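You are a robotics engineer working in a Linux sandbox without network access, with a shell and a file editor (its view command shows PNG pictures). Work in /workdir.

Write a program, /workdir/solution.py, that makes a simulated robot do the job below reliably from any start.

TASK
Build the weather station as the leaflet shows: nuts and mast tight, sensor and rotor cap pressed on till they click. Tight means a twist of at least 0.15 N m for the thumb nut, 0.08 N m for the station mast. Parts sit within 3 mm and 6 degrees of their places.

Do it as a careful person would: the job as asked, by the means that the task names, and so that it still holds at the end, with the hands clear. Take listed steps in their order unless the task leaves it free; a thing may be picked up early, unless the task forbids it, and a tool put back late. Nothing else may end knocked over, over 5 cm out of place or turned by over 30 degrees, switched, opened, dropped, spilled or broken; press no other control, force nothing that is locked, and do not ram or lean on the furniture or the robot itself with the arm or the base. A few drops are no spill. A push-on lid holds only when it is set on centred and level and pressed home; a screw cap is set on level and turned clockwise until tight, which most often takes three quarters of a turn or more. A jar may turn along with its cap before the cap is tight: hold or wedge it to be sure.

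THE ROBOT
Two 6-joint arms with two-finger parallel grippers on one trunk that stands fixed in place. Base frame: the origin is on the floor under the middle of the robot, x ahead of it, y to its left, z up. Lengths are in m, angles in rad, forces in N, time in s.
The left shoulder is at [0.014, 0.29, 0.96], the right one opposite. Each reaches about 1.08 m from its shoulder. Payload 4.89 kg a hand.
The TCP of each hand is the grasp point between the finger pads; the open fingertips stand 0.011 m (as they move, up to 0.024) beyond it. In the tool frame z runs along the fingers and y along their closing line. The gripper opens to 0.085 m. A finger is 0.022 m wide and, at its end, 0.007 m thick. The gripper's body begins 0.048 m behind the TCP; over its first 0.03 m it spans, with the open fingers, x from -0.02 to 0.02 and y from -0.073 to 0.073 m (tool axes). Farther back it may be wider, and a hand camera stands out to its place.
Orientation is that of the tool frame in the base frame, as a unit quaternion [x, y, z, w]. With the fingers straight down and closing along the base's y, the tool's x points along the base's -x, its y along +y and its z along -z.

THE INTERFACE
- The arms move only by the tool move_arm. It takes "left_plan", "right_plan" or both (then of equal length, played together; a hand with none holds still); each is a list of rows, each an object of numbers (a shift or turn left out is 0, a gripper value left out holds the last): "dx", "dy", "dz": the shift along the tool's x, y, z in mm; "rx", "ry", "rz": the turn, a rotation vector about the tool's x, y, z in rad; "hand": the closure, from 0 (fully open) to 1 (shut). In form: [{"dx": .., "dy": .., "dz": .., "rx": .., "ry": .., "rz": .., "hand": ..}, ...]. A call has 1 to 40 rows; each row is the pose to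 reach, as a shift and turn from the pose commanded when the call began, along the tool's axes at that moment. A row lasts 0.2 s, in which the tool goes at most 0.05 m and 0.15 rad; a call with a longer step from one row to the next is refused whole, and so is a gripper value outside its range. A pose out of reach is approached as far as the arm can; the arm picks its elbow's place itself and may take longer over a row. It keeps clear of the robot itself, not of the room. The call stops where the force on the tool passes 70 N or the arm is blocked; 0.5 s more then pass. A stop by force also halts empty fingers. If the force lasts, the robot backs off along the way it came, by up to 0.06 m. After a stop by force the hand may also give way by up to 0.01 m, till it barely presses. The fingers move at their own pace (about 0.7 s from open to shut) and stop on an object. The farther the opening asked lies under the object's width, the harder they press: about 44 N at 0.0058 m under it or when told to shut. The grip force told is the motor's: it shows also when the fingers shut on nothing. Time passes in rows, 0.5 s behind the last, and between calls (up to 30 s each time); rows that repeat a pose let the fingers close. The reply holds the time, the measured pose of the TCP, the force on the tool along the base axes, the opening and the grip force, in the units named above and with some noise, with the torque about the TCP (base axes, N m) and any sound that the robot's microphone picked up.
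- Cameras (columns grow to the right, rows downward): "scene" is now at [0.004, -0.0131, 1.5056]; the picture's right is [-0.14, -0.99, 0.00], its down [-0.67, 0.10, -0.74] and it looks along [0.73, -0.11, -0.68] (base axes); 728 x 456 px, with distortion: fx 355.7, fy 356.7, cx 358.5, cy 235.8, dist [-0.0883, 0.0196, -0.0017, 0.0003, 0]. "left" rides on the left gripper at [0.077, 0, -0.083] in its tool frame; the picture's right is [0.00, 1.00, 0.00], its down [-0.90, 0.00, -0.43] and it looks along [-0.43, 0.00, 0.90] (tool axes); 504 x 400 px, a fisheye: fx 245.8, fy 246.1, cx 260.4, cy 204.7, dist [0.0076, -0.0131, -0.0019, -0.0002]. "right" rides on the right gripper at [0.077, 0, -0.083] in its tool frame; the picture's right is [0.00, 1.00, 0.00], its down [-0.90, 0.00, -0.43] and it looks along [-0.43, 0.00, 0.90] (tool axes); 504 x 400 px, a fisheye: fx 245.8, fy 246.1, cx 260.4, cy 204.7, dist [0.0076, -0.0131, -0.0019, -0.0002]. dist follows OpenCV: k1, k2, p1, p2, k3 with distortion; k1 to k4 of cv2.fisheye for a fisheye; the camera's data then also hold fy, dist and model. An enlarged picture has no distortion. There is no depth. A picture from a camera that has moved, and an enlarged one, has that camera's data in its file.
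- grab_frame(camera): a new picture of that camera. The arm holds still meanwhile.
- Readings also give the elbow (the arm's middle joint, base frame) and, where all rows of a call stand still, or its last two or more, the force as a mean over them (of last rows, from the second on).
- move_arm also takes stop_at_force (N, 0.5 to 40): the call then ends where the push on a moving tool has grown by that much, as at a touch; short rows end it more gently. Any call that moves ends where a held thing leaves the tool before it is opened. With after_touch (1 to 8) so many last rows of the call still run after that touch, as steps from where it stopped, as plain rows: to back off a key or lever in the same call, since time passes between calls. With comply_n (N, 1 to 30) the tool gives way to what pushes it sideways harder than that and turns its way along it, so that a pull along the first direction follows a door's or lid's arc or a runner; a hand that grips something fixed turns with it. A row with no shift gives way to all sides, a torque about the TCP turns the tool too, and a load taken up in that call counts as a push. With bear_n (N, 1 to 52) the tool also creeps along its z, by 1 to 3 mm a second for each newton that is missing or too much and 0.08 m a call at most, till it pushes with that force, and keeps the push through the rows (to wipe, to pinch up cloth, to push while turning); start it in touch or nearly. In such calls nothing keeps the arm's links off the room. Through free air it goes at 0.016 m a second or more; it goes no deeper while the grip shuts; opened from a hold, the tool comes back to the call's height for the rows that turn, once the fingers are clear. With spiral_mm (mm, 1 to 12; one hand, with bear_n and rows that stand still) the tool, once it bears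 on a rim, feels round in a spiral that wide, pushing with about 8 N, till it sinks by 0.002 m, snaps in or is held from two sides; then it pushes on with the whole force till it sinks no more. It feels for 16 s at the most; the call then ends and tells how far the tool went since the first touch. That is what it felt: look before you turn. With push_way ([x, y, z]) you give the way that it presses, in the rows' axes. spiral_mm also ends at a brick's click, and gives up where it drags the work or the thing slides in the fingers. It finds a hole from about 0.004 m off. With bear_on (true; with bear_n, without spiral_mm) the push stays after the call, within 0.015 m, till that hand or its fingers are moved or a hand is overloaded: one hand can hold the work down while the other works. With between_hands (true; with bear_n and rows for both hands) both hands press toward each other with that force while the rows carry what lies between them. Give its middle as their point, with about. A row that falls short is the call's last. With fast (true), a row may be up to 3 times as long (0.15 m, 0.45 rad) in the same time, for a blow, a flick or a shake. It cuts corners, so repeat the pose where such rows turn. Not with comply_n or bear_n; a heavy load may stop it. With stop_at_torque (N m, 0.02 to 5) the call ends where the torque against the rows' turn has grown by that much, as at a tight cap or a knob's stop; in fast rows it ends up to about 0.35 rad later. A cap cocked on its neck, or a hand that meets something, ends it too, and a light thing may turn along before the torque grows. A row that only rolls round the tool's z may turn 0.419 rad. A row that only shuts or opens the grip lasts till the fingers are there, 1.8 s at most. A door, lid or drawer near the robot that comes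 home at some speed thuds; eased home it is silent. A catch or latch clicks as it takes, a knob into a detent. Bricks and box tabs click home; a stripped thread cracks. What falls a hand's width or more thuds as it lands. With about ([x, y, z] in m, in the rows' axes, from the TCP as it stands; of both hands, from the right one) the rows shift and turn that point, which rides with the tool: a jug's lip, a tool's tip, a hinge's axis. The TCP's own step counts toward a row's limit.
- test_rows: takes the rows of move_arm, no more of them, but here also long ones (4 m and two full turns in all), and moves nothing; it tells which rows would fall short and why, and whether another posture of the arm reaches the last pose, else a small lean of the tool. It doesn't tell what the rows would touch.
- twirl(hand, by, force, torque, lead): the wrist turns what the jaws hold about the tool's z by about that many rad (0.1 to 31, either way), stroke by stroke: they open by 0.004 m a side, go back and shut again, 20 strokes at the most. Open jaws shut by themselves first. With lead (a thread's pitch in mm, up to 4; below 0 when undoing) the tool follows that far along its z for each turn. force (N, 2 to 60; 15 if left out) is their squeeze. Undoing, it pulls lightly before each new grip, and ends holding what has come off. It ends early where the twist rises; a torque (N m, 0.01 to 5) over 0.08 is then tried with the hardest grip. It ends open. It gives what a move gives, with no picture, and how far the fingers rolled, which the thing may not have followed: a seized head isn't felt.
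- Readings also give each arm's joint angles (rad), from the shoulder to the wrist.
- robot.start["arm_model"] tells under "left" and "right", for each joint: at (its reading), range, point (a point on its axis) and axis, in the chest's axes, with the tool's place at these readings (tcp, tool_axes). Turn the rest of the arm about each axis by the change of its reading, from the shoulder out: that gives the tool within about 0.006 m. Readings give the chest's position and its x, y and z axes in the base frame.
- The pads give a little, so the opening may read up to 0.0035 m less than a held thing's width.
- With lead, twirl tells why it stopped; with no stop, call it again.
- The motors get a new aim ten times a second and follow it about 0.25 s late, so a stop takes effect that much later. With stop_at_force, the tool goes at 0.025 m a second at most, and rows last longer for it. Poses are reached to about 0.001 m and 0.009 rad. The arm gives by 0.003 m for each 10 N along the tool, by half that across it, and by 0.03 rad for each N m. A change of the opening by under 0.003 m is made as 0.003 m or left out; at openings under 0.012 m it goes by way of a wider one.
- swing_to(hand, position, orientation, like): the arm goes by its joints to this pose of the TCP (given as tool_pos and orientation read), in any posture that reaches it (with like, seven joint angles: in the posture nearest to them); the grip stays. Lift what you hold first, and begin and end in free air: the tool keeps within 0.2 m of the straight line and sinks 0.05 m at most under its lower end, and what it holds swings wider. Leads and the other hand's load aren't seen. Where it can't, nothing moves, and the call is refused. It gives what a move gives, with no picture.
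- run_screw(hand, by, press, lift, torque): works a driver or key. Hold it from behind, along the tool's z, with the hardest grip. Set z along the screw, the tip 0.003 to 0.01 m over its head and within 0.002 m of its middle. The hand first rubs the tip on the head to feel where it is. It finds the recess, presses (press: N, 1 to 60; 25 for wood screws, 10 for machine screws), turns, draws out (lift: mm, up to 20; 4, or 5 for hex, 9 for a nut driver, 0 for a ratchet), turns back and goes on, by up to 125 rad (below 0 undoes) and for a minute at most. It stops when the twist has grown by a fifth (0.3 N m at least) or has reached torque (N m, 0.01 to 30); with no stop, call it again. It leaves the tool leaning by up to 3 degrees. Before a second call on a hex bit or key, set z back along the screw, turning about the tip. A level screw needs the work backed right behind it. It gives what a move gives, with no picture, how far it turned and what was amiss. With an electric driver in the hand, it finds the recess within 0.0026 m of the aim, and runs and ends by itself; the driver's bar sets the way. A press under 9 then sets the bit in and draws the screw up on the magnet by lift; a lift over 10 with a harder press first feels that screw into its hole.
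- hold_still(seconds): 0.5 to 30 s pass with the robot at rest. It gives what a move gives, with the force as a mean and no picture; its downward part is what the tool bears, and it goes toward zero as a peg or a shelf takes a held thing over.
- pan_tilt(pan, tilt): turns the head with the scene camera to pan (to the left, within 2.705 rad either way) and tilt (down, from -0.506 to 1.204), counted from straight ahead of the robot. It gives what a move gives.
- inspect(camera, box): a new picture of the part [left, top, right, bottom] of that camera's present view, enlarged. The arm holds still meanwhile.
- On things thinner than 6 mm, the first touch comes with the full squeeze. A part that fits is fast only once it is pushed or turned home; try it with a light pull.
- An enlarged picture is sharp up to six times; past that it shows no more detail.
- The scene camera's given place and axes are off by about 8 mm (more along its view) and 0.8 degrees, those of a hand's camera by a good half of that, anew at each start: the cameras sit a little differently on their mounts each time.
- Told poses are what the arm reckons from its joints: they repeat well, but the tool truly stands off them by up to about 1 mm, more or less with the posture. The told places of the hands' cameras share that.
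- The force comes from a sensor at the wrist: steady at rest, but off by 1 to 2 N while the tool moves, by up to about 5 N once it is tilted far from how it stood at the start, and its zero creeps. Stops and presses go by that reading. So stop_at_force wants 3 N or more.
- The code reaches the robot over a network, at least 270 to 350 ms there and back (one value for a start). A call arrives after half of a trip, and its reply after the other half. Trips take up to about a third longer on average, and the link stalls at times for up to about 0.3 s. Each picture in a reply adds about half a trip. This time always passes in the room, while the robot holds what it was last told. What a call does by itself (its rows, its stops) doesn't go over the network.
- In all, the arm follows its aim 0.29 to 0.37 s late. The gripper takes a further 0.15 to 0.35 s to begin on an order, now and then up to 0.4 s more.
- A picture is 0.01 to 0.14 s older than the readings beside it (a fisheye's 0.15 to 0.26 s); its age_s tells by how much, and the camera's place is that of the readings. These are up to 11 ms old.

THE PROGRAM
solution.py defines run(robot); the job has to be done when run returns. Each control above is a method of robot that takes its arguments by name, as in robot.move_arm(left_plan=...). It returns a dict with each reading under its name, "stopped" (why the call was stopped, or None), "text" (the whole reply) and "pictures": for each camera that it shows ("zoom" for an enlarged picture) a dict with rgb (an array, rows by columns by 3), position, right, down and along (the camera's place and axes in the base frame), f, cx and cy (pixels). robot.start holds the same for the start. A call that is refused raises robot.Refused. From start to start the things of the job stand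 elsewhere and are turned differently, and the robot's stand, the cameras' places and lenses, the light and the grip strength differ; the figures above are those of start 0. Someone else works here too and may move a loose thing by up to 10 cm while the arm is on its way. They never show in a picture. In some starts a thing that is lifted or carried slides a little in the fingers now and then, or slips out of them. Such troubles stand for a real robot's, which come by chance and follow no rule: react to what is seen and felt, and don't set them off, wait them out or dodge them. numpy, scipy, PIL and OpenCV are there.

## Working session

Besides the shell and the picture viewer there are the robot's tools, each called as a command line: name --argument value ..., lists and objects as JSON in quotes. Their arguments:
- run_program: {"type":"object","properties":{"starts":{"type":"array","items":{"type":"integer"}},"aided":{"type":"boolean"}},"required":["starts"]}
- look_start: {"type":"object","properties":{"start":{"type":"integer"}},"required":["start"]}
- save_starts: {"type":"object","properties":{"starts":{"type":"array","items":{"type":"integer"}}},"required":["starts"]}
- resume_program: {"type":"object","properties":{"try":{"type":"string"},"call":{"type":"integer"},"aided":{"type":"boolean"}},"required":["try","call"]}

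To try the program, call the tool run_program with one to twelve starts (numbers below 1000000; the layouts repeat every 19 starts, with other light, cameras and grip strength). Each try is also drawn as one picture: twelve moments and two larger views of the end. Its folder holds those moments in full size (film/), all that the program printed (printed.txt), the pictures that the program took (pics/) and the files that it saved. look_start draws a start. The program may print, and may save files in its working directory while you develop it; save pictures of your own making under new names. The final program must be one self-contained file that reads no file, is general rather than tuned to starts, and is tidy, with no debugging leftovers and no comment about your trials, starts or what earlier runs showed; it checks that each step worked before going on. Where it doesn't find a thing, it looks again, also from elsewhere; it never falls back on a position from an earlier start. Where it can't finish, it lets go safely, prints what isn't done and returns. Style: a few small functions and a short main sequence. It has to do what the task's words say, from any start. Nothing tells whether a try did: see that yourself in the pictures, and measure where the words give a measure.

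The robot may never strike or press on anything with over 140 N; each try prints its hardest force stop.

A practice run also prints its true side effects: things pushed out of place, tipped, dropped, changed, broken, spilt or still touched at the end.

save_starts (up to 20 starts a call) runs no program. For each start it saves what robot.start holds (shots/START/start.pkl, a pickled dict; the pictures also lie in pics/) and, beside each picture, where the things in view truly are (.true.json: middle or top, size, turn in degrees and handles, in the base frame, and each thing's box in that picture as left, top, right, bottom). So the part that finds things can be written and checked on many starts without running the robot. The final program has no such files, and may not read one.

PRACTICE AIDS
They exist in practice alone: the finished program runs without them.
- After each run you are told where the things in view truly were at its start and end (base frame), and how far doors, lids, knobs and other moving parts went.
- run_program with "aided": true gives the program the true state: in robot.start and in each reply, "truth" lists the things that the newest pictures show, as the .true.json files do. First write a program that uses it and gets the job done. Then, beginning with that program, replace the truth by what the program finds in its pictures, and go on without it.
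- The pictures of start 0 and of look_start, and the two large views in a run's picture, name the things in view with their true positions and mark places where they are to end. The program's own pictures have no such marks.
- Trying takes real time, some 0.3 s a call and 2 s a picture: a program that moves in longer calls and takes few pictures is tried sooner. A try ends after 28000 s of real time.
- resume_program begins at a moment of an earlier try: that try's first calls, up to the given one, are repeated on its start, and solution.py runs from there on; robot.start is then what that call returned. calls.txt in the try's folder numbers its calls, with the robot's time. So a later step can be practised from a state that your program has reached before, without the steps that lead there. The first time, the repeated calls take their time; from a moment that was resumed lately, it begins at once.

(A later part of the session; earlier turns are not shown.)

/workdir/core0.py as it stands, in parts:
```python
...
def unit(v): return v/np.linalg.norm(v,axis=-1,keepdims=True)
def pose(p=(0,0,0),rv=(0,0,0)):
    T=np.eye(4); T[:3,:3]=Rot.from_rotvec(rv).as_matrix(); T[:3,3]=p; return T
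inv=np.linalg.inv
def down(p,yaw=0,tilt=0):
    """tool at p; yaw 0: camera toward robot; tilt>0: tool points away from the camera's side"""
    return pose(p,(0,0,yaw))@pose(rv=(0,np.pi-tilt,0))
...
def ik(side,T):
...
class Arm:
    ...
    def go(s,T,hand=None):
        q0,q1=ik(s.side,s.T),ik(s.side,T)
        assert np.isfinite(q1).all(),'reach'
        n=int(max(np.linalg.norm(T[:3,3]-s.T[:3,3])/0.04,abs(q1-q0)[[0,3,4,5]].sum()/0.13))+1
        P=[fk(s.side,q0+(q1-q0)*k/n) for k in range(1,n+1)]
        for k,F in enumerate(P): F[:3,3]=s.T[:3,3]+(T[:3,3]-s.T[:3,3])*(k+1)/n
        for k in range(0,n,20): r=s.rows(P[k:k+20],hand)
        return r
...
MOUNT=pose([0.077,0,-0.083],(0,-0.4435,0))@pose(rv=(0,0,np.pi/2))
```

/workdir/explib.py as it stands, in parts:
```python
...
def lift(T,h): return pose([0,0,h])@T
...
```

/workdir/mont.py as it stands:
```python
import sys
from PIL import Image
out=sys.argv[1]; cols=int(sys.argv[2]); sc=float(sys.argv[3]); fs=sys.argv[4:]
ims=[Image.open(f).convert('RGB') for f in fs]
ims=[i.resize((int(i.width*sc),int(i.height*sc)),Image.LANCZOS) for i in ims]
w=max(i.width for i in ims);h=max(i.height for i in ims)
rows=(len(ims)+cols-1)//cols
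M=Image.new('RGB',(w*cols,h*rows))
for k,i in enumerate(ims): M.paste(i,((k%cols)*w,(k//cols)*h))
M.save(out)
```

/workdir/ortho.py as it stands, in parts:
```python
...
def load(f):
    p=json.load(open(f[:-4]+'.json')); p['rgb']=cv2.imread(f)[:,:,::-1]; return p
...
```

View /workdir/tmp/a.png

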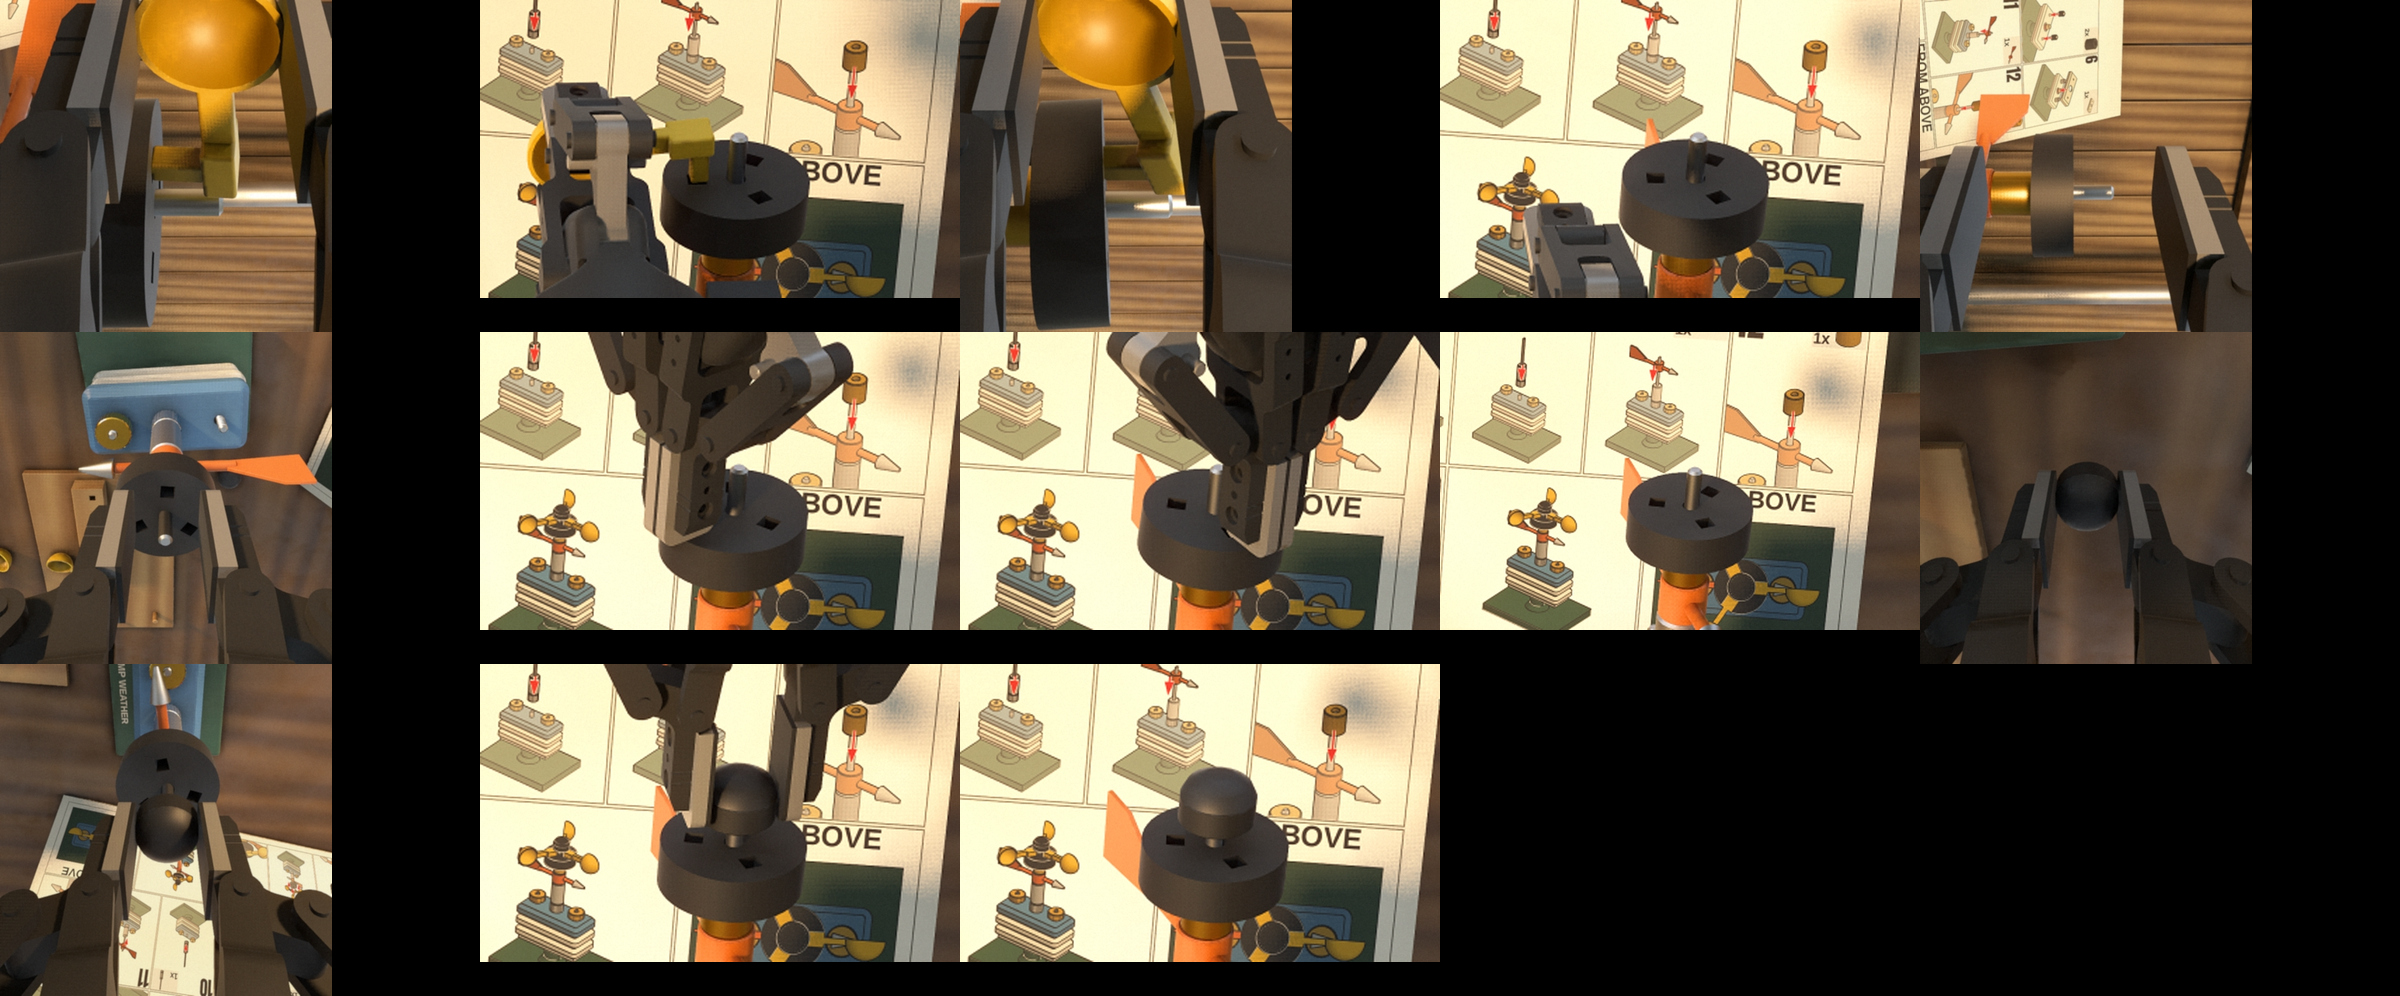

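```bash
cd /workdir
cat > exp.py <<'EOF'
import pickle
def aim(X,dist,yaw,tilt,beta=0.2):
    T=down([0,0,0],yaw,tilt); ray=T[:3,:3]@[-np.sin(beta),0,np.cos(beta)]
    T[:3,3]=np.array(X)-dist*ray-T[:3,:3]@MOUNT[:3,3]; return T
def zoom(A,X,half):
    d=(inv(A.T@MOUNT)@np.r_[X,1])[:3]; a=unit(np.cross([0,1,0],d)); b=unit(np.cross(d,a))
    P=np.array([d+half*(i*a+j*b) for i in(-1,0,1) for j in(-1,0,1)])
    r=np.hypot(P[:,0],P[:,1])[:,None]+1e-9; uv=np.array([260.4,204.7])+246*np.arctan2(r,P[:,2:])*P[:,:2]/r
    box=np.clip(np.r_[uv.min(0),uv.max(0)],0,[504,400,504,400]).round().astype(int).tolist()
    r=A.robot.inspect(camera=A.side,box=box); p=r['pictures']['zoom']
    p['rgb']=cv2.imencode('.png',p['rgb'])[1]
    return dict(pic=p,truth=r.get('truth'),box=box,T=A.T.copy(),side=A.side,X=X,half=half,w=A.width)
def run(robot):
    L,R=Arm(robot,'left'),Arm(robot,'right'); log=[]
    def look(A,X,dist,half,name,yaw=None,t0=-0.2,beta=0.2):
        base=np.array([0.06,0.42*(1 if A.side=='left' else -1)])
        y=np.arctan2(X[1]-base[1],X[0]-base[0])*0.3 if yaw is None else yaw
        for tilt in np.arange(t0,t0+0.8,0.1):
            T=aim(X,dist,y,tilt,beta); q=ik(A.side,T@pose([0,0,0])); q2=ik(A.side,lift(T,0.02))
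            if np.isfinite(q2).all() and q2[2]>0.3 and abs(q[5])<2.9 and T[0,3]<0.95 and T[2,3]>0.915:
                A.go(T); log.append(dict(zoom(A,X,half),name=name)); return
    for A,O,wide,ys in((R,L,(-0.5,-0.15),(-0.2,-0.46,-0.72)),(L,R,(0.2,),(0.32,0.06))):
        O.go(down([0.5,0.5*(1 if O is L else -1),1.1]))
        for y in wide: look(A,[0.85,y,0.74],0.56,0.27,'wide',t0=-0.1,beta=0.1)
        for k,y in enumerate(ys):
            for x in (0.70,0.96)[::1 if k%2 else -1]: look(A,[x,y,0.74],0.42,0.16,'tile')
        th=[t for e in log for t in e['truth'] if ('foot' if A is R else 'louvre') in t['name']]
        X=min(th,key=lambda t:t['centre'][0]-t['centre'][1])['centre']
        for yaw in(-2.2,-0.9,0.9,2.2): look(A,X,0.30,0.085,'cal',yaw,t0=0,beta=0.3)
        A.go(down([0.6,0.3*(1 if A is L else -1),1.1]))
    pickle.dump(log,open('log.pkl','wb'))
EOF
cat core0.py explib.py exp.py > solution.py
```

```text
(no output)
```

run_program --starts '[21]' --aided true

```text
start 21: the program ran to its end; ended at 93 s after 48 calls; force stops 0; side effects: none; picture: runs/016_start21/film.png
truly, at the start (base frame, m): station foot middle [0.709, -0.157, 0.802], turned -166.0 degrees; shield louvre middle [0.736, 0.007, 0.747], turned 72.0 degrees; shield louvre middle [0.953, 0.123, 0.747], turned 101.0 degrees; shield roof middle [0.888, -0.029, 0.753], turned 176.0 degrees; shield spacer middle [0.879, 0.13, 0.747], turned -119.0 degrees; shield spacer middle [0.63, -0.025, 0.748], turned 109.0 degrees; shield spacer middle [0.899, 0.285, 0.748], turned -120.0 degrees; shield spacer middle [0.775, 0.099, 0.748], turned -34.0 degrees; shield spacer middle [0.666, 0.152, 0.748], turned -96.0 degrees; shield spacer middle [0.75,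 0.302, 0.748], turned -69.0 degrees; wind vane middle [0.937, -0.253, 0.754], turned 110.0 degrees; spindle collar middle [0.637, -0.459, 0.749], turned 0.0 degrees; rotor hub middle [1.037, -0.241, 0.748], turned -29.0 degrees; wind cup middle [0.71, -0.271, 0.748], turned 58.0 degrees; wind cup middle [0.79, -0.581, 0.747], turned -164.0 degrees; wind cup middle [0.914, -0.555, 0.747], turned -118.0 degrees
truly, at the end (base frame, m): station foot middle [0.709, -0.157, 0.802], turned -166.0 degrees; shield louvre middle [0.736, 0.007, 0.747], turned 72.0 degrees; shield louvre middle [0.953, 0.123, 0.747], turned 101.0 degrees; shield roof middle [0.888, -0.029, 0.753], turned 176.0 degrees; shield spacer middle [0.879, 0.13, 0.747], turned -119.0 degrees; shield spacer middle [0.63, -0.025, 0.748], turned 109.0 degrees; shield spacer middle [0.899, 0.285, 0.748], turned -120.0 degrees; shield spacer middle [0.775, 0.099, 0.748], turned -34.0 degrees; shield spacer middle [0.666, 0.152, 0.748], turned -96.0 degrees; shield spacer middle [0.75, 0.302, 0.748], turned -69.0 degrees; wind vane middle [0.937, -0.253, 0.754], turned 110.0 degrees; spindle collar middle [0.637, -0.459, 0.749], turned 0.0 degrees; rotor hub middle [1.037, -0.241, 0.748], turned -29.0 degrees; wind cup middle [0.71, -0.271, 0.748], turned 58.0 degrees; wind cup middle [0.79, -0.581, 0.747], turned -164.0 degrees; wind cup middle [0.914, -0.555, 0.747], turned -118.0 degrees
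```

```bash
cd /workdir; python3 mont.py tmp/a.png 6 0.75 runs/016_start21/pics/*zoom.png; python3 -c "
import pickle,numpy as np
L=pickle.load(open('runs/016_start21/log.pkl','rb'))
for e in L: print(e['name'],e['box'],[round(e['pic'][k]) for k in('f','cx','cy')],np.round(e['T'][:3,3],2),len(e['truth']))
seen={}
for e in L:
    for t in e['truth']: seen[t['name']]=t
for k in seen:
    if not any(w in k for w in('shield','wind','foot')): print({a:b for a,b in seen[k].items() if 'box' not in a})
"
```

```text
wide [149, 10, 374, 231] [385, 249, 448] [ 0.78 -0.5   1.21] 16
wide [147, 10, 372, 230] [385, 254, 449] [ 0.78 -0.16  1.21] 16
tile [169, 55, 350, 234] [565, 255, 425] [ 0.89 -0.21  1.06] 16
tile [170, 55, 351, 234] [565, 251, 425] [ 0.76 -0.19  1.06] 16
tile [171, 55, 352, 234] [565, 248, 425] [ 0.76 -0.46  1.06] 16
tile [170, 56, 351, 235] [566, 252, 422] [ 0.89 -0.46  1.06] 16
tile [170, 55, 350, 234] [569, 253, 426] [ 0.89 -0.71  1.06] 16
tile [171, 54, 351, 233] [568, 250, 428] [ 0.76 -0.73  1.06] 16
cal [193, 101, 330, 237] [827, 248, 386] [ 0.72 -0.15  1.  ] 16
cal [192, 102, 328, 238] [834, 253, 384] [ 0.7  -0.15  1.01] 16
cal [193, 101, 329, 237] [833, 250, 387] [ 0.7  -0.17  1.01] 16
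cal [192, 101, 329, 237] [828, 251, 386] [ 0.72 -0.17  1.01] 16
wide [146, 10, 371, 231] [385, 257, 448] [0.78 0.21 1.21] 16
tile [172, 55, 353, 234] [565, 245, 425] [0.89 0.32 1.06] 16
tile [170, 53, 352, 233] [559, 250, 428] [0.76 0.32 1.06] 16
tile [169, 58, 350, 237] [569, 255, 417] [0.72 0.06 1.07] 16
tile [170, 55, 351, 234] [565, 251, 425] [0.86 0.07 1.05] 16
cal [192, 102, 328, 238] [834, 253, 384] [0.74 0.02 0.95] 16
cal [192, 101, 328, 237] [834, 253, 387] [0.73 0.02 0.95] 16
cal [191, 101, 328, 237] [828, 255, 386] [ 0.73 -0.    0.95] 16
cal [192, 102, 328, 238] [834, 253, 384] [ 0.74 -0.    0.95] 16
{'name': 'spindle collar', 'centre': [0.637, -0.459, 0.749], 'size': [0.018, 0.017, 0.018], 'yaw': 0.0, 'tilt': 0, 'foot_top_z': [0.74, 0.758]}
{'name': 'rotor hub', 'centre': [1.037, -0.241, 0.748], 'size': [0.05, 0.05, 0.016], 'yaw': -29.0, 'tilt': 0, 'foot_top_z': [0.74, 0.756]}
```

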